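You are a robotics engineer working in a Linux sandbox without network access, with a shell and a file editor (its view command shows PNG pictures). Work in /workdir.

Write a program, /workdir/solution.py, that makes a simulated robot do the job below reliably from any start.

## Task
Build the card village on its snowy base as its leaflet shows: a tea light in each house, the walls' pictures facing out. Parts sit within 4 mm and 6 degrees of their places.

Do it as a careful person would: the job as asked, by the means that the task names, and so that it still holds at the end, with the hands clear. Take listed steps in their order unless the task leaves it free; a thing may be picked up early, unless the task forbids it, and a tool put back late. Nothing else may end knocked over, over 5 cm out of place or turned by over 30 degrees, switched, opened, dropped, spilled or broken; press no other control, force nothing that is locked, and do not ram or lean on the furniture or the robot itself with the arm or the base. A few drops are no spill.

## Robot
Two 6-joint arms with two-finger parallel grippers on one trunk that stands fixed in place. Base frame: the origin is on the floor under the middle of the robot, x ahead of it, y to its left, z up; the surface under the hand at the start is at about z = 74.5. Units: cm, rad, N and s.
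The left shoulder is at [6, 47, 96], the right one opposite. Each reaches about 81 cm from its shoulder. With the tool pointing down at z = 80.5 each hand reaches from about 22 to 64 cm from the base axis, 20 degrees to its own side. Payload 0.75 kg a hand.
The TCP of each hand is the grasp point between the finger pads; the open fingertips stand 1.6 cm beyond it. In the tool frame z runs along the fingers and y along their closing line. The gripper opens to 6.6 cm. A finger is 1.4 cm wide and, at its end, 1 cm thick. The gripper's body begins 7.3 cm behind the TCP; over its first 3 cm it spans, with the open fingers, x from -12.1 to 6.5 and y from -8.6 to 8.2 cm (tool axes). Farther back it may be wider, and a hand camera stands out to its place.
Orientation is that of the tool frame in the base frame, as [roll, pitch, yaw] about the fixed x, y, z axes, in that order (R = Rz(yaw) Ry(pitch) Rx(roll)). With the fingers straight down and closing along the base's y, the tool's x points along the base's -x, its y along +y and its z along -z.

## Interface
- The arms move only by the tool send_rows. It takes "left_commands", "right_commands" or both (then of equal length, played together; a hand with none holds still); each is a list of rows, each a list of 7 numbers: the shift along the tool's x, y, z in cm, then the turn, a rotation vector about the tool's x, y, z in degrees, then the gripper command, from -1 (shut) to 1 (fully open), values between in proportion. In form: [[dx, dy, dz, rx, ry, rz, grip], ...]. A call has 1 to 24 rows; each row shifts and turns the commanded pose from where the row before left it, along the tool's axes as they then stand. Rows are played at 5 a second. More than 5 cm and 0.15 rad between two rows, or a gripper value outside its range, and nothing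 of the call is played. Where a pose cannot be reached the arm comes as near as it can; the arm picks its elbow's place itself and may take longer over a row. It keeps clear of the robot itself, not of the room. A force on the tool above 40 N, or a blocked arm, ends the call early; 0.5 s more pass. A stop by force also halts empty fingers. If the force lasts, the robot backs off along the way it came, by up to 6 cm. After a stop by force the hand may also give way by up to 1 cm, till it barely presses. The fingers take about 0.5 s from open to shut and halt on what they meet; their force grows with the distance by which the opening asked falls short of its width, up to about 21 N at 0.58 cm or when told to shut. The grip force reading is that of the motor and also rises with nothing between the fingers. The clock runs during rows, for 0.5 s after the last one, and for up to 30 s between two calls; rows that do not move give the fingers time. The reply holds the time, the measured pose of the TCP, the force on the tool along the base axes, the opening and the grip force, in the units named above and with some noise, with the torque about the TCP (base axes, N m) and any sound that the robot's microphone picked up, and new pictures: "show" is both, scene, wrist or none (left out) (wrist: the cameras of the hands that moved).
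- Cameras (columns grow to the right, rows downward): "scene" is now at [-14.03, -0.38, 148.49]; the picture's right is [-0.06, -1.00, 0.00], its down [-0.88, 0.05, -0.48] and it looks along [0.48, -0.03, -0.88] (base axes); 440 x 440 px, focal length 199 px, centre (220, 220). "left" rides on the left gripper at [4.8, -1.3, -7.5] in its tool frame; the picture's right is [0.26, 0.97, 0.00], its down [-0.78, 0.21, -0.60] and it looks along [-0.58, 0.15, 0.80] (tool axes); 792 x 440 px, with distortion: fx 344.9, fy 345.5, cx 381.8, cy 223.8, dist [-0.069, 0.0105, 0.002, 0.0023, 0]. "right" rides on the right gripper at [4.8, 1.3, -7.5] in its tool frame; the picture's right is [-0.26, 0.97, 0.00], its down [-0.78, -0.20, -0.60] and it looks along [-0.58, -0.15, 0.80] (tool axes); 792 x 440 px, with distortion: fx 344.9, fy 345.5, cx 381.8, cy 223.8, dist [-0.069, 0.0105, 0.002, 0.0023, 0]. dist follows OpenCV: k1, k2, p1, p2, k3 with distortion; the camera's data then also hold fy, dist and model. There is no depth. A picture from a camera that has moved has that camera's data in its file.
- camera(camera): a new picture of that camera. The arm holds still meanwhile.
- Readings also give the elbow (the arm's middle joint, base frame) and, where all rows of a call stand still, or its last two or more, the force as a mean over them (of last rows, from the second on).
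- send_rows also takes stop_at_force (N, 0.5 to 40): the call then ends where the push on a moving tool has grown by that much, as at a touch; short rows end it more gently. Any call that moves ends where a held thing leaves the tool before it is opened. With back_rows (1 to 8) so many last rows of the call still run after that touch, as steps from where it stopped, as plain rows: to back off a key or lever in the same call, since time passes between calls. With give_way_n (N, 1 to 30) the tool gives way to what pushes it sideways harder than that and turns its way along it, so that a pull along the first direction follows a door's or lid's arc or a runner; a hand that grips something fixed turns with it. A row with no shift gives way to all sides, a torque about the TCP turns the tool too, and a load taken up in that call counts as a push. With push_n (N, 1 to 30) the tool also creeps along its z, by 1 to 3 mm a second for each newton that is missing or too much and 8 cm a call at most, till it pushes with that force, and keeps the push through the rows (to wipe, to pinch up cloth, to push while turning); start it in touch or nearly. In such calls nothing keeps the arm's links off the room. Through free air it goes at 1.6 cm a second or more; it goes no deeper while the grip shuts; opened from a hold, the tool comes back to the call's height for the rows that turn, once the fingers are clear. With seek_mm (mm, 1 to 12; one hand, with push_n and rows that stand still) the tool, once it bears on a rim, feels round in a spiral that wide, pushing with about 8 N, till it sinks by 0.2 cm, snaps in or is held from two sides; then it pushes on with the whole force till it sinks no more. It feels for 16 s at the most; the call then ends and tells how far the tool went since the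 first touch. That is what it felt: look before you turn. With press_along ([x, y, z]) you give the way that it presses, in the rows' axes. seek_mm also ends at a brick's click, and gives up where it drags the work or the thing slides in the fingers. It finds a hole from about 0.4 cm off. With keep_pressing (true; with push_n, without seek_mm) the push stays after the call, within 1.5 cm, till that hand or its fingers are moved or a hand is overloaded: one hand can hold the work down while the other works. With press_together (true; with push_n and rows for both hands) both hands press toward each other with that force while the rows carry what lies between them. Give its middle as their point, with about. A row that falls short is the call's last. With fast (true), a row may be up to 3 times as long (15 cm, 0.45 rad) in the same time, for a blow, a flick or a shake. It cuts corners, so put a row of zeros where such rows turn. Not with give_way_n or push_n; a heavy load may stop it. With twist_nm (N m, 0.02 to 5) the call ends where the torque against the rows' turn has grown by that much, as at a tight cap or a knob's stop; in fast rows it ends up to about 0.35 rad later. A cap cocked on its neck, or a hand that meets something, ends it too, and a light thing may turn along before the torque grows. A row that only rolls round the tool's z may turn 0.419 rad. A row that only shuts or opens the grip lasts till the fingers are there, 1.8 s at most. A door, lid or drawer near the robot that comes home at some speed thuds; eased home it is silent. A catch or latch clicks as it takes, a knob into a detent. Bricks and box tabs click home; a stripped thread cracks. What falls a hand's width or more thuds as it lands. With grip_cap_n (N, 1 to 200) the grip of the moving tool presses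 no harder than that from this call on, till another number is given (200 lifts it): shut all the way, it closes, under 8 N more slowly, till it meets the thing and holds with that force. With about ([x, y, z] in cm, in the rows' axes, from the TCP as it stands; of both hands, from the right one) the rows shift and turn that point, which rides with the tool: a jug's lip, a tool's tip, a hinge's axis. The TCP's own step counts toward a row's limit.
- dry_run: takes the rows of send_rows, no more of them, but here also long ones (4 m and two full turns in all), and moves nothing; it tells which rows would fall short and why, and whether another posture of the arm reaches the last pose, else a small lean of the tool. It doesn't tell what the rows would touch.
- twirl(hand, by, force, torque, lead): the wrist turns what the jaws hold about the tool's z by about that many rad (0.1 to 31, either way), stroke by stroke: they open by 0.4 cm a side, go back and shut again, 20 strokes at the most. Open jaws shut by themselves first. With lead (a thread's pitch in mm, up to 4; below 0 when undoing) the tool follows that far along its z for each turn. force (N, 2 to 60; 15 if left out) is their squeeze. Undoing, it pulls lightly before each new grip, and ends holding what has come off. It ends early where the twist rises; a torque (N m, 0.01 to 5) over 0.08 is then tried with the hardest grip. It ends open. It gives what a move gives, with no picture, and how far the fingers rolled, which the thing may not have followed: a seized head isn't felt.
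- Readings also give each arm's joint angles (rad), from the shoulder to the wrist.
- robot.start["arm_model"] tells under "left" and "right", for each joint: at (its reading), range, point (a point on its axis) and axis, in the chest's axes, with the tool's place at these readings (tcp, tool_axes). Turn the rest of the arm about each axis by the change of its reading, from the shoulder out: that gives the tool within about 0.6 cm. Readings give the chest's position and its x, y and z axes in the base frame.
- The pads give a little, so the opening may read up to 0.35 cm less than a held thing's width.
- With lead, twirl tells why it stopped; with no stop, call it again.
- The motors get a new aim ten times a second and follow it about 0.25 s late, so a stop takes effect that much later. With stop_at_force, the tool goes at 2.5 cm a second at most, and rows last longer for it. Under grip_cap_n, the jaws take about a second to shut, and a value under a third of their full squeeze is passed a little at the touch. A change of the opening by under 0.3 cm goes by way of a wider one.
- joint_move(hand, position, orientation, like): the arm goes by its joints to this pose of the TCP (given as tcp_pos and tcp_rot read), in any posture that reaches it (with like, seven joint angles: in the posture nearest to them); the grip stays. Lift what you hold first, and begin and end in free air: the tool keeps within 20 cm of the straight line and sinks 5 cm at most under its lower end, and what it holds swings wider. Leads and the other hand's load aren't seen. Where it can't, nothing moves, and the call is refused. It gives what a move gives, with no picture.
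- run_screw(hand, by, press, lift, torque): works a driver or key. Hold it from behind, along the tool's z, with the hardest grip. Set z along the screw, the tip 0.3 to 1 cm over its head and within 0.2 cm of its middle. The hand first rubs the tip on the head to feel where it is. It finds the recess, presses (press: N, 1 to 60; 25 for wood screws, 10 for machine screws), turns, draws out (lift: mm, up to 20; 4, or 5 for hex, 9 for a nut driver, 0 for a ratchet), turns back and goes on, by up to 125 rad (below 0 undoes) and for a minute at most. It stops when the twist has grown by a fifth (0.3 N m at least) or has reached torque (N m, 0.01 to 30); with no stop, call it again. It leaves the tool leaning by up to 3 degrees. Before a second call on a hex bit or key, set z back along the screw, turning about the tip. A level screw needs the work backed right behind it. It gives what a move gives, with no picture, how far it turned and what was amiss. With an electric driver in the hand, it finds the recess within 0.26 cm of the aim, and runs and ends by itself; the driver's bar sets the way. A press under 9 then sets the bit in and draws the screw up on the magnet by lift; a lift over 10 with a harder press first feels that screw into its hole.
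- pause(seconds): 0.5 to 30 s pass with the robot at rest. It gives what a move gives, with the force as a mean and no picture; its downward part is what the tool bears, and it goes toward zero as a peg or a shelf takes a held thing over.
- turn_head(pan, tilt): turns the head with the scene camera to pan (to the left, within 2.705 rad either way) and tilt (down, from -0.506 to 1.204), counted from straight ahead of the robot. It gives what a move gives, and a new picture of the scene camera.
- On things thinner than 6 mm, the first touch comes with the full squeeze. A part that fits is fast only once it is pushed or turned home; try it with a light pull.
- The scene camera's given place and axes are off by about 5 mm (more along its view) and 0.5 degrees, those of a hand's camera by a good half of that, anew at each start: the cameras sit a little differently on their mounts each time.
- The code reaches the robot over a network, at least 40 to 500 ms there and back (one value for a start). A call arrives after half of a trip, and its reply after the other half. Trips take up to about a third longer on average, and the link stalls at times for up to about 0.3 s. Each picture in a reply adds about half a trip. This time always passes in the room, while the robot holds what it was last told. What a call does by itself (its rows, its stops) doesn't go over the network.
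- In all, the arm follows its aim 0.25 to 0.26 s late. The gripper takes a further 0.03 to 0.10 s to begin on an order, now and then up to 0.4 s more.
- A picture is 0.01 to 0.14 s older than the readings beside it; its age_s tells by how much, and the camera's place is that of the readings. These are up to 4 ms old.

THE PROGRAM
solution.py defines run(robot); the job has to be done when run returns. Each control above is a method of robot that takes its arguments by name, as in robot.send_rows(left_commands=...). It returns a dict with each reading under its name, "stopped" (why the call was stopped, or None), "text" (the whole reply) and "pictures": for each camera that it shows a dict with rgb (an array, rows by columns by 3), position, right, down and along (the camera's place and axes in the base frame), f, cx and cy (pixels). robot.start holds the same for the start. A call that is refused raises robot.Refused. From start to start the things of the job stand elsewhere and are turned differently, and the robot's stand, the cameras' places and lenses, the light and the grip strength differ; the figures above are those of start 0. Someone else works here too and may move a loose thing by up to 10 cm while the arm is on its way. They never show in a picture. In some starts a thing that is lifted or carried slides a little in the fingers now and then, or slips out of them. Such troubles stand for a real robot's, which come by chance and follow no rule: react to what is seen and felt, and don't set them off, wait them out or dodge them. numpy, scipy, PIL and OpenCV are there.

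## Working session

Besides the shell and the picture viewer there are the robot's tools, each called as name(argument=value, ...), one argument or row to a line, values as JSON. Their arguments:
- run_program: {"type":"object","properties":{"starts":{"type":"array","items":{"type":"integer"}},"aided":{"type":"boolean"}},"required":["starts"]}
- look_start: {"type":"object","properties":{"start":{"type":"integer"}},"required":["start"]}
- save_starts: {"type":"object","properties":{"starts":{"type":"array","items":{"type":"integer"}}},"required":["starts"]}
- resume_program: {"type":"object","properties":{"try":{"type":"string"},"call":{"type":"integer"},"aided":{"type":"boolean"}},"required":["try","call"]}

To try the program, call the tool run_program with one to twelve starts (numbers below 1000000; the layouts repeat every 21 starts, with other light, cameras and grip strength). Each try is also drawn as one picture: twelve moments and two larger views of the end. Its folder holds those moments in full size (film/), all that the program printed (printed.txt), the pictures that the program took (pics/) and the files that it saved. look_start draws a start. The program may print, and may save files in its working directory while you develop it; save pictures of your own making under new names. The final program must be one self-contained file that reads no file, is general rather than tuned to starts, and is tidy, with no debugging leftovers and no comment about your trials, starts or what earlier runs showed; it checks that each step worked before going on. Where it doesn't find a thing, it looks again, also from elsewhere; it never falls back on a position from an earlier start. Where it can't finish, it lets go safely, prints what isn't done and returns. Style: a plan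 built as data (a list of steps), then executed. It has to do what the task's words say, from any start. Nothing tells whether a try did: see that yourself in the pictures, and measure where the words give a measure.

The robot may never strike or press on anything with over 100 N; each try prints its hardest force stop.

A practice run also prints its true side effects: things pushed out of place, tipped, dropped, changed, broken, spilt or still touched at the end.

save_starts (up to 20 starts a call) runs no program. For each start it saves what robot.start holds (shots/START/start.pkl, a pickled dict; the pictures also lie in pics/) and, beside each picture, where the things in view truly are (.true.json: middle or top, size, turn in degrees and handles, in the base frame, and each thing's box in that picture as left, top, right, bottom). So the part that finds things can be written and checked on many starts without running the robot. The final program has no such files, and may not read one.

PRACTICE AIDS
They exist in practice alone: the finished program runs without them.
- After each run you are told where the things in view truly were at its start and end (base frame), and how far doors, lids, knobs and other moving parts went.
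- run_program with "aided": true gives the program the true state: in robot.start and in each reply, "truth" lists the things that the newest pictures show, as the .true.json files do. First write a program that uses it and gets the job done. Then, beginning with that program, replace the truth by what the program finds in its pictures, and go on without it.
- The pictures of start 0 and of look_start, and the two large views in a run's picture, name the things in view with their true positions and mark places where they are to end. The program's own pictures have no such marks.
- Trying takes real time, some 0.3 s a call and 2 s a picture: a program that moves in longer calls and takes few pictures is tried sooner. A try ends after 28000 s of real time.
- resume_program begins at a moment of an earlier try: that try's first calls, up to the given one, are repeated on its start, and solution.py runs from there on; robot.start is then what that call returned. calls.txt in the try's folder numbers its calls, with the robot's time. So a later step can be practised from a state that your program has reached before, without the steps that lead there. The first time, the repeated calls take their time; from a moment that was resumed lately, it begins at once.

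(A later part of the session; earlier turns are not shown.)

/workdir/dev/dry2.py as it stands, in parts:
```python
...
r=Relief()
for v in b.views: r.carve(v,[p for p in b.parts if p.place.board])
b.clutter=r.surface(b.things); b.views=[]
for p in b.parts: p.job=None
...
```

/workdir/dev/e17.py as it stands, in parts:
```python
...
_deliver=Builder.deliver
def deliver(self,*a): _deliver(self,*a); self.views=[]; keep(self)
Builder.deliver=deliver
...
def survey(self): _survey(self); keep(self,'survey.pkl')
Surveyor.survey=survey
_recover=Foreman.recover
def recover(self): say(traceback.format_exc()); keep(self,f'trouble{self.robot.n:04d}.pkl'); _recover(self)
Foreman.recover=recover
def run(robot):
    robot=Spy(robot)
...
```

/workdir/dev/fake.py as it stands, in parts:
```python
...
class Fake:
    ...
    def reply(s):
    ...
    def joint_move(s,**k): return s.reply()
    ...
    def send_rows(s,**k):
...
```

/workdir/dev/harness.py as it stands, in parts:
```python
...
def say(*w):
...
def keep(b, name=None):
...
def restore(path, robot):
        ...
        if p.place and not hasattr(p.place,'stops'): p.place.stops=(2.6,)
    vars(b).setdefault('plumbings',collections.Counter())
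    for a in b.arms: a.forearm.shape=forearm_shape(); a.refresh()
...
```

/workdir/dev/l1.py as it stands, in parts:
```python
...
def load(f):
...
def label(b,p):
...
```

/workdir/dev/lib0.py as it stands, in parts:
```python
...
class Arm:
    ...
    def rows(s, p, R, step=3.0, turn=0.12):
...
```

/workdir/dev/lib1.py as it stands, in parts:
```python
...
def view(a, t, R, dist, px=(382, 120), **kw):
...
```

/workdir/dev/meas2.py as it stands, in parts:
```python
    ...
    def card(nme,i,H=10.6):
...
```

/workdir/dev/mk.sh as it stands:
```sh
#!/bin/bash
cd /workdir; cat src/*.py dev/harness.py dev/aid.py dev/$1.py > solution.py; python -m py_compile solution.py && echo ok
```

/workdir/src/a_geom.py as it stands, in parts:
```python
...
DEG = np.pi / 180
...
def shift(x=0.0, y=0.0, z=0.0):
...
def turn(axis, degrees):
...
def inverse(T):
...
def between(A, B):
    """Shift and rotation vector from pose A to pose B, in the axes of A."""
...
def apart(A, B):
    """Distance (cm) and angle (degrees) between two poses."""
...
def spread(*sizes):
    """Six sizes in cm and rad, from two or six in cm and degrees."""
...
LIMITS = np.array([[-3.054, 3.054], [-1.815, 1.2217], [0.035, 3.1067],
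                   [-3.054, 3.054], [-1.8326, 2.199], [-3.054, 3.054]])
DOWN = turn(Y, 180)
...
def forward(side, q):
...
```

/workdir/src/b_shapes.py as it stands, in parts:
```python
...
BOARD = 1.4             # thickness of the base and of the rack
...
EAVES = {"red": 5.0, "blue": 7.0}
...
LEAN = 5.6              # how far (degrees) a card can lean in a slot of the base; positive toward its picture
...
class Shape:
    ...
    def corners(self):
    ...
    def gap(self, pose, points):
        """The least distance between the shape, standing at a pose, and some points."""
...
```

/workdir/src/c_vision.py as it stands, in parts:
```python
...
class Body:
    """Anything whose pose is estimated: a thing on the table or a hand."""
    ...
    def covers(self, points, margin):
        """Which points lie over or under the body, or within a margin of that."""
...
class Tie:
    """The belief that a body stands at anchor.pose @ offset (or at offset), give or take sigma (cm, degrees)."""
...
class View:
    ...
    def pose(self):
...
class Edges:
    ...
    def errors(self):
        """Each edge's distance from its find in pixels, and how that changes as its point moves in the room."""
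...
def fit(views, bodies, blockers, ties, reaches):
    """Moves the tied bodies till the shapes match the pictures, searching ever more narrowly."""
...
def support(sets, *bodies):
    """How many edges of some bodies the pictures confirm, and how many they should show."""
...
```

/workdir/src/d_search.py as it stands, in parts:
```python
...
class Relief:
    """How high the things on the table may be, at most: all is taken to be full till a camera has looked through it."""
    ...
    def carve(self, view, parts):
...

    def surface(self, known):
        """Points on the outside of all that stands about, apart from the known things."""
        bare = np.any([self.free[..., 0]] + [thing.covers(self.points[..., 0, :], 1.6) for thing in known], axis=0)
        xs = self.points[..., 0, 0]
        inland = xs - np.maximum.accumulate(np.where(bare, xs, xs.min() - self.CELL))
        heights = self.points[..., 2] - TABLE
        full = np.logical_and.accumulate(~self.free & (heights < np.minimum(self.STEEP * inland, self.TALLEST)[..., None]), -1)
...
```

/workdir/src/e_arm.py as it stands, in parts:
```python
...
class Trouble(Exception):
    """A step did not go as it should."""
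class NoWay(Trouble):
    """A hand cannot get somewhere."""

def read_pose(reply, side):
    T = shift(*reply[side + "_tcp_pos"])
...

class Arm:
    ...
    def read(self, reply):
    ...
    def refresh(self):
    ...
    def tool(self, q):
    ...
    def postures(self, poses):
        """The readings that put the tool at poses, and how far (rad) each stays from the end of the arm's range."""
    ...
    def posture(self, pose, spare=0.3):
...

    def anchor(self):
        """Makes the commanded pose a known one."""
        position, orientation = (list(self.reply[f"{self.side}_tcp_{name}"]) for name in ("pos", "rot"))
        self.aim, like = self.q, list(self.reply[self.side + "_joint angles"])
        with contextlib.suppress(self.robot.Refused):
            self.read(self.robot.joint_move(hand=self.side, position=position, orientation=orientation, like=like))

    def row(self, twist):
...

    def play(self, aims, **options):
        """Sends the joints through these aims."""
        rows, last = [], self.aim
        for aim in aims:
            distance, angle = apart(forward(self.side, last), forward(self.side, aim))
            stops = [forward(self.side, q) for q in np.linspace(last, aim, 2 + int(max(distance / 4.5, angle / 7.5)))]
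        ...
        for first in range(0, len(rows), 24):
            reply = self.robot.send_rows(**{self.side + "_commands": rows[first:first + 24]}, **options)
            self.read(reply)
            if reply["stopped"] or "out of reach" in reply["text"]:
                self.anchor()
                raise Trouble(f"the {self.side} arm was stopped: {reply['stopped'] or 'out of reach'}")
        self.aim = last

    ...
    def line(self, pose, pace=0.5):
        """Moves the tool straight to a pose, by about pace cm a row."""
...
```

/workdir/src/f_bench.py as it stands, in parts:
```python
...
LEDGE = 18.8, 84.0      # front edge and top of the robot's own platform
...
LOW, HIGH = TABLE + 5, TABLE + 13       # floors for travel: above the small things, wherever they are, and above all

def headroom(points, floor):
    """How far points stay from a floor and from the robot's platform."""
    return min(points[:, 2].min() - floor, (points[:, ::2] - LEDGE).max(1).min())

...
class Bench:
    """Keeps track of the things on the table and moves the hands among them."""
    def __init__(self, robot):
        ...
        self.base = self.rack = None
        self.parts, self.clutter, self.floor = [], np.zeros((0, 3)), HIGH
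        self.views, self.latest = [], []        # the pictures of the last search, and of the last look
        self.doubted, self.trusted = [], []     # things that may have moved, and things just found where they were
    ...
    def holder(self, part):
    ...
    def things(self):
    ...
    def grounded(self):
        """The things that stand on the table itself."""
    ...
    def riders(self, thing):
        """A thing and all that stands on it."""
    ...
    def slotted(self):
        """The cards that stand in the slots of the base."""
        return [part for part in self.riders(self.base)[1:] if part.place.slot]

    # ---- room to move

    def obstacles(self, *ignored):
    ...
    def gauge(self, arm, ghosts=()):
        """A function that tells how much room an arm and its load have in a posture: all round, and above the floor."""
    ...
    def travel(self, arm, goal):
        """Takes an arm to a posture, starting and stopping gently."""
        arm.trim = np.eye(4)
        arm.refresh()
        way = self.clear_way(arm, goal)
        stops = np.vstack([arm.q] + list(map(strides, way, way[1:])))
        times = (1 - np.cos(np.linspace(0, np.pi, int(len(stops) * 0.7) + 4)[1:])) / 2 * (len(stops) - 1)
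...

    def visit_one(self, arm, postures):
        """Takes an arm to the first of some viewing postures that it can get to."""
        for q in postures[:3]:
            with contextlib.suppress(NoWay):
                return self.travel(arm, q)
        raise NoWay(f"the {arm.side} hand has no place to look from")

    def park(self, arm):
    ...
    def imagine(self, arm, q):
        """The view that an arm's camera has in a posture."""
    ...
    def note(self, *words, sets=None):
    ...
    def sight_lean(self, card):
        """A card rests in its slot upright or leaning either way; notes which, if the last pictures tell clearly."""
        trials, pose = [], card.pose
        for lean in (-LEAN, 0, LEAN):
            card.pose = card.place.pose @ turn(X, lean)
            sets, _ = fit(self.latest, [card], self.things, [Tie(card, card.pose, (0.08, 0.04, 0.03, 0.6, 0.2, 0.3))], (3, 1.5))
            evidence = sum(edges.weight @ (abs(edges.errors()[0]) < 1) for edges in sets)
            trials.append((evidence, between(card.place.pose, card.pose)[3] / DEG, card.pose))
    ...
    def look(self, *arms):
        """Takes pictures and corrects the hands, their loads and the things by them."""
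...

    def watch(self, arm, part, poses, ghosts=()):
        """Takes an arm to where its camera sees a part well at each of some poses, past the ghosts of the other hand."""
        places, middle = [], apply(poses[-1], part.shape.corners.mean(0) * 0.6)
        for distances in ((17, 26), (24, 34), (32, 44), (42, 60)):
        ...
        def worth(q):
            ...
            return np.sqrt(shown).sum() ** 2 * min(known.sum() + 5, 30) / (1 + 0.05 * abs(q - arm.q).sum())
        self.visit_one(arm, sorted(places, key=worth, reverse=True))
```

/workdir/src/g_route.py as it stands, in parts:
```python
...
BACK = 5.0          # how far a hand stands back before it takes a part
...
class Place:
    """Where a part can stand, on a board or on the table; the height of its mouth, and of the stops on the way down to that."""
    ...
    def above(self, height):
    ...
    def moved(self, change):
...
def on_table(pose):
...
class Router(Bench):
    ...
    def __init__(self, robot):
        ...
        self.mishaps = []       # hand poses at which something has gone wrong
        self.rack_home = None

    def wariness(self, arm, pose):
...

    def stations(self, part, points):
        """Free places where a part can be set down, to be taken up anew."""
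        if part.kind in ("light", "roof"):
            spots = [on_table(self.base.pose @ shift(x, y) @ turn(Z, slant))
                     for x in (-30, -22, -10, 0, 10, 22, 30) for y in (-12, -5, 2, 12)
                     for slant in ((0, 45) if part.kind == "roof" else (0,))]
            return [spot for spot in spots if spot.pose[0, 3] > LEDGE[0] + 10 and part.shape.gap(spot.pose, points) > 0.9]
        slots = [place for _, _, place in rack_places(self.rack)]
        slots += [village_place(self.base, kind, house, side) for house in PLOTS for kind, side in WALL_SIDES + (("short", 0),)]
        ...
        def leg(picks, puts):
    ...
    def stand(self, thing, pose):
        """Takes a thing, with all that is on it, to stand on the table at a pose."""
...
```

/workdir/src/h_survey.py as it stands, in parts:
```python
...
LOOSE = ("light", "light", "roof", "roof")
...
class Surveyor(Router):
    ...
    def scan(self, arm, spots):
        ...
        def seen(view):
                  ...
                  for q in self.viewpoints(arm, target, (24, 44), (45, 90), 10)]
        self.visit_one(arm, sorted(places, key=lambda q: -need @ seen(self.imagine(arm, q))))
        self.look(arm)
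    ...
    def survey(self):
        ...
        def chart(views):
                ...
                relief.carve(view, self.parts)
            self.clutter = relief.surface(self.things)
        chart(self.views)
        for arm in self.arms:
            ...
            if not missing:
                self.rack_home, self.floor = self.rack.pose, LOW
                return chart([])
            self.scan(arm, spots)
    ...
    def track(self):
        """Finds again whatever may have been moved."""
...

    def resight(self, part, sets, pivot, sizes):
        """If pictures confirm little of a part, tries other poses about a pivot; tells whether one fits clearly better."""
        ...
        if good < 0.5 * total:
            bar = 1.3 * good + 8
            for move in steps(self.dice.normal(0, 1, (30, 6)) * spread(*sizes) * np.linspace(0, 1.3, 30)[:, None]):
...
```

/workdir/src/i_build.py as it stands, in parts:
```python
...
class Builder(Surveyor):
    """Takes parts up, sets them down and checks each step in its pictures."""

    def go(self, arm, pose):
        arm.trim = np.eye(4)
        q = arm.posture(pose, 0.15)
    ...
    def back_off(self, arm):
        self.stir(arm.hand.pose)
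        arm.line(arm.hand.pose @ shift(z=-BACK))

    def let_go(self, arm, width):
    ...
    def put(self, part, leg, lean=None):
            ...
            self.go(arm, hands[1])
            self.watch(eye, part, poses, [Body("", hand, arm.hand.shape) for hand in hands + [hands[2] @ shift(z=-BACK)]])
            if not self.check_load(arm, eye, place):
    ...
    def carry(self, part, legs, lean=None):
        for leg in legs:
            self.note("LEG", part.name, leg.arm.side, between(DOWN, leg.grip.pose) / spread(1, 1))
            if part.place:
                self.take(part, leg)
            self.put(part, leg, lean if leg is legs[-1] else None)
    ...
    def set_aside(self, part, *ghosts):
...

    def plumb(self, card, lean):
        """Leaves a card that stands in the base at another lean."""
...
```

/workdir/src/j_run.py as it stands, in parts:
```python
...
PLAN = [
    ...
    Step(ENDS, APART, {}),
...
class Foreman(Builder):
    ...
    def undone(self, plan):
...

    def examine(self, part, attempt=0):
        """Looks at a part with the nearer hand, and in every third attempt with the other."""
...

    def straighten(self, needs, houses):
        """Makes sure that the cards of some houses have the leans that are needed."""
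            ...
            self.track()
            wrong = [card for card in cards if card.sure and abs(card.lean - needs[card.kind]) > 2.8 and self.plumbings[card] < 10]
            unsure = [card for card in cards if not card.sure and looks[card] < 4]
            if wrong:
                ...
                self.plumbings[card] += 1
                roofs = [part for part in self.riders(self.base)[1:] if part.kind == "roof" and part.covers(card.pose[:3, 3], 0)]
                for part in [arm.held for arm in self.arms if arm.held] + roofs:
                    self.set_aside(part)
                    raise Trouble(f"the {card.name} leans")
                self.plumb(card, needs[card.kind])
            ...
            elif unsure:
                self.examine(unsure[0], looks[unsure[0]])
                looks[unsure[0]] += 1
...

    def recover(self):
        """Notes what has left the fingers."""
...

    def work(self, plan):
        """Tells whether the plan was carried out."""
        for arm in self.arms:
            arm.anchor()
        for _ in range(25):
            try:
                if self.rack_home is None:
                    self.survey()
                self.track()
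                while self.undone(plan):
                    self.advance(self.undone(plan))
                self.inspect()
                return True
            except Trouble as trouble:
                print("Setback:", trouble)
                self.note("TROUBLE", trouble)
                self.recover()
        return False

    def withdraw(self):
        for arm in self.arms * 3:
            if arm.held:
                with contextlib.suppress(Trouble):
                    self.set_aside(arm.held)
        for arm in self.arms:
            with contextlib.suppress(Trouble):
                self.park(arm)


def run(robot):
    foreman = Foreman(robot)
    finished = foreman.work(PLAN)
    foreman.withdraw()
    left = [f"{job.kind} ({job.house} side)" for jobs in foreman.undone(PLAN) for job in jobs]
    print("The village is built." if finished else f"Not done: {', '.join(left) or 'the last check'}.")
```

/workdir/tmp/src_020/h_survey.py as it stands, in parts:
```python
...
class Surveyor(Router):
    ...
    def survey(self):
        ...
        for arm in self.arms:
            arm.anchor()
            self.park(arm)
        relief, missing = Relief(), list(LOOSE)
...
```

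```bash
cd /workdir; cp -r src tmp/src_022; cat > tmp/p1.py <<'EOF'
import re
def sub(f, a, b):
    s=open('src/'+f).read(); assert s.count(a)==1,(f,a,s.count(a)); open('src/'+f,'w').write(s.replace(a,b))
# arm
sub('e_arm.py','''    def anchor(self):
        """Makes the commanded pose a known one."""
        position, orientation = (list(self.reply[f"{self.side}_tcp_{name}"]) for name in ("pos", "rot"))
        self.aim, like = self.q, list(self.reply[self.side + "_joint angles"])
        with contextlib.suppress(self.robot.Refused):
            self.read(self.robot.joint_move(hand=self.side, position=position, orientation=orientation, like=like))
''','''    def anchor(self, aim):
        """Sets the commanded pose outright, since it drifts as rows add up."""
        self.aim, pose = aim, forward(self.side, aim)
        with contextlib.suppress(self.robot.Refused):
            self.read(self.robot.joint_move(hand=self.side, position=pose[:3, 3].tolist(),
                                            orientation=Rotation.from_matrix(pose[:3, :3]).as_euler("xyz").tolist(),
                                            like=list(self.reply[self.side + "_joint angles"])))
''')
sub('e_arm.py','''        for aim in aims:
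            distance, angle = apart(forward(self.side, last)''','''        for aim in np.clip(aims, *(LIMITS + (0.01, -0.01)).T):
            distance, angle = apart(forward(self.side, last)''')
sub('e_arm.py','''                self.anchor()
''','''                self.anchor(self.q)
''')
sub('f_bench.py','''        arm.trim = np.eye(4)
        arm.refresh()
        way = self.clear_way''','''        arm.trim = np.eye(4)
        arm.anchor(arm.aim)
        arm.refresh()
        way = self.clear_way''')
sub('j_run.py','''            arm.anchor()
''','''            arm.anchor(arm.q)
''')
# lean under a roof
sub('f_bench.py','''        trials, pose = [], card.pose
''','''        trials, pose = [], card.pose
        top = EAVES[card.colour] - 0.5 if self.roofs_over(card) else np.inf      # a roof's edges pass for a gable's
''')
sub('f_bench.py','''            evidence = sum(edges.weight @ (abs(edges.errors()[0]) < 1) for edges in sets)''',
'''            evidence = sum(edges.weight @ ((abs(edges.errors()[0]) < 1) & (edges.rows[:, 2] < top)) for edges in sets)''')
sub('f_bench.py','''    # ---- room to move
''','''    def roofs_over(self, card):
        return [part for part in self.riders(self.base)[1:] if part.kind == "roof" and part.covers(card.pose[:3, 3], 0)]

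    # ---- room to move
''')
sub('h_survey.py','bar = 1.3 * good + 8','bar = 1.3 * good + 30')
EOF
python tmp/p1.py; cat dev/common.py; cat > dev/l3.py <<'EOF'
exec(open('dev/l1.py').read().split("if __name__")[0])
run=sys.argv[1]
for f in sorted(glob.glob(f'runs/{run}/look*.pkl')):
    n=int(f[-8:-4])
    if not int(sys.argv[2])<=n<=int(sys.argv[3]): continue
    b=load(f); b.look(*b.shot); out=[]
    for p in b.slotted:
        if not b.roofs_over(p) or p.kind=='window': continue
        res=[]; top=EAVES[p.colour]-0.5
        for lean in (-5.6,0,5.6):
            p.pose=p.place.pose@turn(X,lean)
            sets,_=fit(b.latest,[p],b.things,[Tie(p,p.pose,(0.08,0.04,0.03,0.6,0.2,0.3))],(3,1.5))
            res.append((sum((e.weight*(abs(e.errors()[0])<1)*(e.rows[:,2]<top)).sum() for e in sets),between(p.place.pose,p.pose)[3]/DEG))
        p.pose=p.place.pose
        k=int(np.argmax([r[0] for r in res])); s=sorted(r[0] for r in res)
        if s[2]>8: out.append(f"{label(b,p)}:{res[k][1]:.1f}({s[2]:.0f}/{s[1]:.0f})")
    if out: print(n,*out,end=' | ',flush=True)
EOF
python dev/l3.py 022_start25 700 730; echo; python dev/l3.py 022_start45 600 900
```

```text
import sys, pickle, glob, json, time
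from PIL import Image
for _f in sorted(glob.glob('/workdir/src/[a-z]_*.py')): exec(compile(open(_f).read(), _f, 'exec'))
np.set_printoptions(suppress=True, precision=3, linewidth=220)
def rd(r, side):
    T = shift(*r[side+'_tcp_pos']); T[:3,:3] = Rotation.from_euler('xyz', r[side+'_tcp_rot']).as_matrix(); return T
def save(im, name='tmp/a.png'): Image.fromarray(np.ascontiguousarray(np.clip(im,0,255).astype(np.uint8))).save(name)
def overlay(edges, k=2):
    im = cv2.resize(np.clip(edges.view.image,0,255).astype(np.uint8), None, fx=k, fy=k, interpolation=cv2.INTER_CUBIC)
    e, _, pts = edges.errors(); px = edges.view.pixels(pts)
    for p, w, x in zip(px, edges.weight, e):
        c = (0,255,0) if w > 0 and abs(x) < 1 else (255,255,0) if w > 0 else (255,0,255)
        cv2.circle(im, tuple(int(round(v*16)) for v in (p+0.5)*k-0.5), 16, c, -1, cv2.LINE_AA, 4)
    return im
718 rd:-0.1(8/4) | 720 rd:-0.0(16/5) | 725 rd:-0.1(15/10) bd:0.0(65/8) | 
614 bd:-0.1(91/28) | 629 bg:0.0(8/5) | 632 bg:-0.1(14/7) | 636 rg:0.2(22/13) bg:-0.1(16/6) | 645 rd:-0.2(32/17) bd:0.1(27/15) | 659 rg:0.1(24/13) bg:-0.0(14/5) | 661 rg:-0.3(11/9) bg:-0.0(16/2) | 666 bd:0.1(9/3) rg:0.0(21/11) bg:-0.2(20/4) | 671 rg:-0.2(30/12) bg:-0.0(19/9) | 675 rd:-0.2(50/19) bd:0.0(27/12) | 680 bd:-0.1(8/3) bg:-0.2(22/5) | 690 rd:-0.1(39/26) bd:0.1(62/35) | 699 rd:0.0(40/24) bd:0.1(61/38) | 707 rd:-0.0(37/22) bd:0.0(82/40) | 713 rd:-0.0(9/3) rg:-0.0(16/5) | 722 rg:-0.2(24/11) bg:0.0(8/5) | 726 rg:-0.2(18/10) bg:-0.1(9/5) | 731 rg:-0.2(21/12) bg:-0.1(8/6) | 736 bg:-0.1(17/4) | 738 bd:0.1(8/4) | 744 rd:-0.4(21/12) bd:-0.1(68/28) | 759 rd:-0.1(36/23) bd:0.1(91/27) | 765 rd:-0.2(34/21) bd:0.0(92/26) | 772 rd:-0.1(33/19) bd:0.0(90/24) | 775 rd:-0.2(34/19) bd:0.1(94/27) | 793 rd:-0.1(9/5) rg:0.0(34/8) bg:-0.0(17/8) |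 801 rd:-0.1(12/4) rg:0.0(34/11) bg:-0.1(15/8) | 808 rd:0.0(51/10) rg:0.0(37/10) bg:-0.1(14/6) | 811 rd:-0.1(58/21) bd:0.1(49/5) rg:-0.1(38/12) bg:-0.1(13/7) | 818 rg:-0.1(10/4) | 824 rd:-0.2(30/12) bd:-0.0(41/5) | 827 rd:-0.3(25/8) bd:0.1(15/10) | 
```

```bash
cd /workdir; cat > dev/g3.py <<'EOF'
exec(open('dev/l1.py').read().split("if __name__")[0])
b=load('runs/022_start44/trouble0275.pkl'); a=b.arms[1]
print(a.q, between(np.eye(4),a.trim)/spread(1,1))
for d in range(6): print(a.postures(a.hand.pose@shift(z=-d)))
EOF
python dev/g3.py; cat dev/fake.py
```

```text
[ 0.97  1.05  0.74 -0.26  1.74 -0.61] [ 0.25  0.07 -0.05  0.02 -0.13  0.1 ]
(array([ 0.97,  1.05,  0.74, -0.26,  1.74, -0.61]), np.float64(0.5427346883083721))
(array([ 0.97,  1.06,  0.68, -0.27,  1.78, -0.62]), np.float64(0.4878793480272715))
(array([ 0.98,  1.08,  0.62, -0.27,  1.83, -0.62]), np.float64(0.4238711242026584))
(array([ 0.98,  1.1 ,  0.54, -0.27,  1.88, -0.63]), np.float64(0.3456549949870703))
(array([ 0.98,  1.14,  0.44, -0.27,  1.95, -0.65]), np.float64(0.23948683085350866))
(array([0.99,  nan,  nan,  nan,  nan,  nan]), np.float64(0.0))
# kinematic stand-in, to catch plain errors before a try
exec(open('dev/layouts.py').read().split("if __name__=='__main__':\n    ims")[0])
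class Fake:
    Refused=RuntimeError
    def __init__(s,n):
        s.start=pickle.load(open(f'shots/{n}/start.pkl','rb')); s.start['truth']=truth(n); s.T={k:rd(s.start,k) for k in SIGN}; s.w=dict.fromkeys(SIGN,6.6); s.o={}
    def reply(s):
        r=dict(s.start); r['text']=''; r['stopped']=None
        for k in SIGN: r[k+'_tcp_pos']=s.T[k][:3,3].tolist(); r[k+'_tcp_rot']=Rotation.from_matrix(s.T[k][:3,:3]).as_euler('xyz').tolist(); r[k+'_gripper_width']=s.w[k]
        return r
    def joint_move(s,**k): return s.reply()
    def camera(s,**k): return s.reply()
    def turn_head(s,**k): return s.reply()
    def send_rows(s,**k):
        for side in SIGN:
            for row in k.get(side+'_commands',[]):
                assert np.linalg.norm(row[:3])<5 and np.linalg.norm(row[3:6])<8.59, row
                s.T[side]=s.T[side]@step(np.array(row[:6])*spread(1,1)); s.w[side]=(row[6]+1)*3.3 if row[6]>-1 else s.w[side]-1.35*s.o.get(side,1); s.o[side]=row[6]>-1
        return s.reply()
```

```bash
cd /workdir; cat > tmp/ed.py <<'EOF'
def sub(f, a, b):
    s=open('/workdir/src/'+f).read(); assert s.count(a)==1,(f,a,s.count(a)); open('/workdir/src/'+f,'w').write(s.replace(a,b))
EOF
cat > tmp/p2.py <<'EOF'
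exec(open('tmp/ed.py').read())
sub('e_arm.py','''            reply = self.robot.send_rows(**{self.side + "_commands": rows[first:first + 24]}, **options)
            self.read(reply)
            if reply["stopped"] or "out of reach" in reply["text"]:
                self.anchor(self.q)
                raise Trouble(f"the {self.side} arm was stopped: {reply['stopped'] or 'out of reach'}")
''','''            try:
                self.read(self.robot.send_rows(**{self.side + "_commands": rows[first:first + 24]}))
                stopped = self.reply["stopped"] or "out of reach" in self.reply["text"] and "out of reach"
            except self.robot.Refused as refusal:
                stopped = refusal
            if stopped:
                self.anchor(self.q)
                raise Trouble(f"the {self.side} arm was stopped: {stopped}")
''')
sub('e_arm.py','def play(self, aims, **options):','def play(self, aims):')
sub('e_arm.py','''def read_pose(''','''class Lost(Trouble):
    """A part has fallen where it cannot be taken up again."""


def read_pose(''')
# litter
sub('d_search.py','''    def surface(self, known):
        """Points on the outside of all that stands about, apart from the known things."""
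        bare = np.any([self.free[..., 0]] + [thing.covers(self.points[..., 0, :], 1.6) for thing in known], axis=0)
        xs = self.points[..., 0, 0]
        inland = xs - np.maximum.accumulate(np.where(bare, xs, xs.min() - self.CELL))
''','''    def bare(self, known):
        """Which cells of the table hold nothing, apart from the known things."""
        return np.any([self.free[..., 0]] + [thing.covers(self.points[..., 0, :], 1.6) for thing in known], axis=0)

    def surface(self, known):
        """Points on the outside of all else that stands about."""
        xs = self.points[..., 0, 0]
        inland = xs - np.maximum.accumulate(np.where(self.bare(known), xs, xs.min() - self.CELL))
''')
sub('h_survey.py','''            self.clutter = relief.surface(self.things)
''','''            self.clutter, self.litter = relief.surface(self.things), relief.points[~relief.bare(self.things), 0]
''')
sub('f_bench.py','''        self.parts, self.clutter, self.floor = [], np.zeros((0, 3)), HIGH
''','''        self.parts, self.floor = [], HIGH
        self.clutter = self.litter = np.zeros((0, 3))       # other things: points on their outside, and on the table under them
''')
sub('g_route.py','''    def stations(self, part, points):
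        """Free places where a part can be set down, to be taken up anew."""
        if part.kind in ("light", "roof"):
            spots = [on_table(self.base.pose @ shift(x, y) @ turn(Z, slant))
                     for x in (-30, -22, -10, 0, 10, 22, 30) for y in (-12, -5, 2, 12)
                     for slant in ((0, 45) if part.kind == "roof" else (0,))]
            return [spot for spot in spots if spot.pose[0, 3] > LEDGE[0] + 10 and part.shape.gap(spot.pose, points) > 0.9]
''','''    def clearings(self, part, points):
        """Places around the base where the table is bare enough for a part."""
        spots = [on_table(self.base.pose @ shift(x, y) @ turn(Z, slant))
                 for x in (-30, -22, -10, 0, 10, 22, 30) for y in (-12, -5, 2, 12)
                 for slant in ((0, 45) if part.kind == "roof" else (0,))]
        return [spot for spot in spots if spot.pose[0, 3] > LEDGE[0] + 10 and part.shape.gap(spot.pose, points) > 0.9
                and not Body("", spot.pose, part.shape).covers(self.litter, 0.3).any()]

    def stations(self, part, points):
        """Free places where a part can be set down, to be taken up anew."""
        if part.kind in ("light", "roof"):
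            return self.clearings(part, points)
''')
sub('i_build.py','''        arm.line(arm.hand.pose @ shift(z=-BACK))
''','''        poses = [arm.hand.pose @ shift(z=-back) for back in np.linspace(BACK, 0, 6)]
        arm.line(max(poses, key=lambda pose: arm.posture(pose, 0.15) is not None))
''')
# watching
sub('f_bench.py','''    def watch(self, arm, part, poses, ghosts=()):
        """Takes an arm to where its camera sees a part well at each of some poses, past the ghosts of the other hand."""
''','''    def outlooks(self, arm, part, poses, ghosts=()):
        """Postures from which an arm's camera sees a part at some poses, past the ghosts of the other hand, each with its worth."""
''')
sub('f_bench.py','''        self.visit_one(arm, sorted(places, key=worth, reverse=True))''','''        return [Outlook(worth(q), arm, q) for q in places]''')
sub('f_bench.py','''    def visit_one(self, arm, postures):
        """Takes an arm to the first of some viewing postures that it can get to."""
        for q in postures[:3]:
            with contextlib.suppress(NoWay):
                return self.travel(arm, q)
        raise NoWay(f"the {arm.side} hand has no place to look from")
''','''    def watch(self, outlooks):
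        """Goes to the best outlook that there is a way to; returns the arm that went."""
        for _, arm, q in sorted(outlooks, key=lambda outlook: -outlook.worth)[:4]:
            with contextlib.suppress(NoWay):
                self.travel(arm, q)
                return arm
        raise NoWay("there is no place to look from")
''')
sub('f_bench.py','''

def headroom(''','''Outlook = collections.namedtuple("Outlook", "worth arm q")


def headroom(''')
sub('h_survey.py','''        self.visit_one(arm, sorted(places, key=lambda q: -need @ seen(self.imagine(arm, q))))''','''        self.watch([Outlook(need @ seen(self.imagine(arm, q)), arm, q) for q in places])''')
sub('i_build.py','''            self.watch(eye, part, poses, [Body("", hand, arm.hand.shape) for hand in hands + [hands[2] @ shift(z=-BACK)]])''',
'''            ghosts = [Body("", hand, arm.hand.shape) for hand in hands + [hands[2] @ shift(z=-BACK)]]
            self.watch(self.outlooks(eye, part, poses, ghosts))''')
s=open('src/j_run.py').read(); a=s.index('    def examine('); b=s.index('    def straighten(')
open('src/j_run.py','w').write(s[:a]+s[b:])
sub('h_survey.py','''    def resight(''','''    def examine(self, part, again=False):
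        """Looks at a part with the free hand that can see it best; if again, then from somewhere else."""
        for arm in self.arms:
            if arm.held or again:
                self.park(arm)
        eyes = [view.pose[:3, 3] for view in self.latest if again]
        outlooks = [outlook for arm in self.arms if not arm.held for outlook in self.outlooks(arm, part, [part.pose])]
        sets = self.look(self.watch([outlook for outlook in outlooks if all(
            np.linalg.norm((outlook.arm.tool(outlook.q) @ outlook.arm.mounting)[:3, 3] - eye) > 8 for eye in eyes)]))
        self.note("examined", part.name, support(sets, part), sets=sets)
        return sets

    def resight(''')
sub('j_run.py','''                roofs = [part for part in self.riders(self.base)[1:] if part.kind == "roof" and part.covers(card.pose[:3, 3], 0)]
                for part in [arm.held for arm in self.arms if arm.held] + roofs:
                    self.set_aside(part)
''','''                hindrances = [arm.held for arm in self.arms if arm.held] + self.roofs_over(card)
                if hindrances:
                    self.set_aside(hindrances[0])
''')
sub('j_run.py','self.examine(unsure[0], looks[unsure[0]])','self.examine(unsure[0], again=looks[unsure[0]] > 0)')
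sub('j_run.py','looks[card] < 4','looks[card] < 3')
EOF
python tmp/p2.py; grep -n "visit_one\|\.watch(" src/*.py dev/harness.py dev/e17.py; grep -n "def play" -A6 dev/harness.py
```

```text
src/h_survey.py:51:        self.watch([Outlook(need @ seen(self.imagine(arm, q)), arm, q) for q in places])
src/h_survey.py:131:        sets = self.look(self.watch([outlook for outlook in outlooks if all(
src/i_build.py:204:            self.watch(self.outlooks(eye, part, poses, ghosts))
41:def play(self, aims, **o):
42-    q,a=self.q,self.aim
43-    try: _play(self, aims, **o)
44-    finally: MOVES.append((self.robot.n,self.side,q,a,np.array(aims),self.q,self.lead.copy()))
45-Arm.play=play
46-PNG={}
47-class P(pickle.Pickler):
```

```bash
cd /workdir; cat > tmp/p3.py <<'EOF'
exec(open('tmp/ed.py').read())
sub('j_run.py','''                self.examine(unsure[0], again=looks[unsure[0]] > 0)
''','''                with contextlib.suppress(NoWay):
                    self.examine(unsure[0], again=looks[unsure[0]] > 0)
''')
s=open('src/j_run.py').read(); a=s.index('    def recover(')
open('src/j_run.py','w').write(s[:a]+'''    def work(self, plan):
        """Tells whether the plan was carried out."""
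        for arm in self.arms:
            arm.anchor(arm.q)
        for _ in range(25):
            try:
                if self.rack_home is None:
                    self.survey()
                self.recover()
                self.track()
                while self.undone(plan):
                    self.advance(self.undone(plan))
                self.inspect()
                return True
            except Trouble as trouble:
                print(f"Setback: {trouble}.")
                self.note("TROUBLE", trouble)
                if isinstance(trouble, Lost):
                    break
        return False

    def withdraw(self):
        """Empties the hands and takes them away."""
        for arm, put_down in itertools.product(self.arms, (self.set_aside, self.set_aside, self.lay_down)):
            if arm.held and arm.opening > 0.1:
                with contextlib.suppress(Trouble):
                    put_down(arm.held)
        for arm in self.arms:
            with contextlib.suppress(Trouble):
                self.park(arm)


def run(robot):
    foreman = Foreman(robot)
    finished = foreman.work(PLAN)
    foreman.withdraw()
    left = [f"the {job.kind} on the {job.house} side" for jobs in foreman.undone(PLAN) for job in jobs]
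    left += [f"setting the {card.name} upright" for card in foreman.slotted if card.sure and abs(card.lean) > LEAN / 2]
    print("The village is built." if finished and not left else f"Not done: {', '.join(left) or 'the last check'}.")
''')
sub('j_run.py','> 2.8 and self.plumbings','> LEAN / 2 and self.plumbings')
sub('i_build.py','''    def plumb(self''','''    def lay_down(self, part):
        """Lets go of a held part just above the bare table."""
        arm = self.holder(part)
        room = self.gauge(arm)
        for spot, angle in itertools.product(self.clearings(part, self.obstacles()), range(0, 360, 45)):
            pose = spot.above(0.5 - part.shape.corners[:, 2].min()) @ turn(Z, angle) @ inverse(arm.hold)
            if all(q is not None and room(q)[0] > 0.3 for q in map(arm.posture, (pose, shift(z=BACK) @ pose))):
                self.go(arm, shift(z=BACK) @ pose)
                arm.line(pose)
                self.stand(part, part.pose)
                return self.let_go(arm, arm.opening)

    def recover(self):
        """Looks for a part that has left the fingers: at the places that it was between, on a board below, on the table."""
        for arm in self.arms:
            if arm.held and arm.opening < 0.1:
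                part, arm.held, fall = arm.held, None, on_table(arm.held.pose).pose
                places = sorted(self.errand, key=lambda place: apart(place.pose, fall)[0])
                places += [Place(board, inverse(board.pose) @ shift(z=BOARD) @ fall, mouth=0.3) for board in (self.base, self.rack)
                           if part.kind in LOOSE and board.covers(fall[:3, 3], 0)]
                if any(self.rests_at(part, place) for place in places):
                    return
                if part.kind not in LOOSE:
                    self.parts.remove(part)
                    raise Lost(f"the {part.name} has fallen over")
                self.stand(part, fall)
                self.doubted.append(part)

    def rests_at(self, part, place):
        """Tells whether a part is seen at or near a place, and if so notes just where."""
        for again in (False, True):
            part.place, part.pose = place, place.pose
            with contextlib.suppress(NoWay):
                sets = self.examine(part, again)
                good, total = support(sets, part)
                if good > max(30, total / 2) or self.resight(part, sets, place.pose, (0.7, 0.7, 0.2, 3, 3, 8)):
                    part.place = place.moved(inverse(place.pose) @ part.pose) if place.board else on_table(part.pose)
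                    return True
        self.doubted = [thing for thing in self.doubted if thing is not part]
        return False

    def plumb(self''')
sub('i_build.py','''            self.note("LEG", part.name, leg.arm.side, between(DOWN, leg.grip.pose) / spread(1, 1))
''','''            self.note("LEG", part.name, leg.arm.side, between(DOWN, leg.grip.pose) / spread(1, 1))
            self.errand = [visit.place for visit in (leg.pick, leg.put) if visit.place]
''')
sub('i_build.py','''    """Takes parts up, sets them down and checks each step in its pictures."""
''','''    """Takes parts up, sets them down and checks each step in its pictures."""

    errand = ()     # the places between which a part was last carried
''')
sub('f_bench.py','''        return [part for part in self.riders(self.base)[1:] if part.place.slot]''','''        return [part for part in self.parts if part.place and part.place.board is self.base and part.place.slot]''')
s=open('dev/e17.py').read()
s=s.replace('''_recover=Foreman.recover
def recover(self): say(traceback.format_exc()); keep(self,f'trouble{self.robot.n:04d}.pkl'); _recover(self)
Foreman.recover=recover
''','''_note=Bench.note
def note2(self,*w,**k):
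    _note(self,*w,**k)
    if w[0]=='TROUBLE': say(''.join('  @'+f.name for f in traceback.extract_tb(w[1].__traceback__))); keep(self,f'trouble{self.robot.n:04d}.pkl')
Bench.note=note2
''').replace("_deliver(self,*a); self.views=[]; keep(self)","_deliver(self,*a); self.views=[]")
open('dev/e17.py','w').write(s)
s=open('dev/harness.py').read()
s=s.replace("    vars(b).setdefault('plumbings',collections.Counter())","    vars(b).setdefault('plumbings',collections.Counter()); vars(b).setdefault('litter',np.zeros((0,3)))")
open('dev/harness.py','w').write(s)
s=open('dev/dry2.py').read()
s=s.replace("b.clutter=r.surface(b.things); b.views=[]","b.clutter=r.surface(b.things); b.views=[]; b.litter=r.points[~r.bare(b.things),0]")
open('dev/dry2.py','w').write(s)
EOF
python tmp/p3.py; cat > dev/s7.py <<'EOF'
exec(open('dev/l1.py').read().split("if __name__")[0])
for f in sorted(glob.glob('runs/02*/survey.pkl')):
    b=load(f); r=Relief()
    for v in b.views: r.carve(v,[p for p in b.parts if p.place.board])
    out=[]
    for lit in (np.zeros((0,3)), r.points[~r.bare(b.things),0]):
        b.litter=lit; out.append([len(b.clearings(p,b.obstacles(p))) for p in b.parts[-4::2]])
    print(f[5:-11],out)
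EOF
python dev/s7.py; (time python dev/dry2.py 021_start4) 2>&1 | tail -8
```

```text
020_start0 [[4, 5], [4, 5]]
020_start1 [[3, 2], [3, 2]]
020_start10 [[8, 2], [7, 2]]
020_start12 [[2, 5], [2, 5]]
020_start16 [[8, 7], [8, 7]]
020_start17 [[8, 6], [8, 6]]
020_start2 [[10, 7], [10, 7]]
020_start3 [[7, 2], [7, 2]]
021_start10 [[6, 2], [6, 2]]
021_start13 [[9, 5], [9, 5]]
021_start19 [[8, 6], [8, 6]]
021_start21 [[4, 1], [4, 1]]
021_start22 [[3, 2], [3, 2]]
021_start23 [[10, 10], [10, 10]]
021_start24 [[6, 0], [6, 0]]
021_start4 [[9, 8], [9, 8]]
True
calls 565 real 315 pic 1 move 0 cpu 307 MB 229

real	5m16.267s
user	5m7.192s
sys	0m0.327s
```

```bash
cd /workdir; cat > tmp/p4.py <<'EOF'
exec(open('tmp/ed.py').read())
sub('g_route.py','''        spots = [on_table(self.base.pose @ shift(x, y) @ turn(Z, slant))
                 for x in (-30, -22, -10, 0, 10, 22, 30) for y in (-12, -5, 2, 12)
                 for slant in ((0, 45) if part.kind == "roof" else (0,))]
''','''        spots = self.first_places + [on_table(self.base.pose @ shift(x, y) @ turn(Z, slant))
                                     for x in (-30, -22, -10, 0, 10, 22, 30) for y in (-12, -5, 2, 12)
                                     for slant in ((0, 45) if part.kind == "roof" else (0,))]
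''')
sub('g_route.py','"""Places around the base where the table is bare enough for a part."""','"""Places where the table is bare enough for a part."""')
sub('g_route.py','''        self.rack_home = None
''','''        self.rack_home, self.first_places = None, []        # where the rack and the loose parts stood at first
''')
sub('h_survey.py','''                self.rack_home, self.floor = self.rack.pose, LOW
''','''                self.rack_home, self.first_places = self.rack.pose, [part.place for part in self.grounded[2:]]
                self.floor = LOW
''')
s=open('dev/harness.py').read()
s=s.replace("vars(b).setdefault('litter',np.zeros((0,3)))","vars(b).setdefault('litter',np.zeros((0,3))); vars(b).setdefault('first_places',[])")
open('dev/harness.py','w').write(s)
EOF
python tmp/p4.py; dev/mk.sh e17; df -h /workdir | tail -1
```

```text
ok
/dev/vda        252G  5.1G   77G   7% /
```

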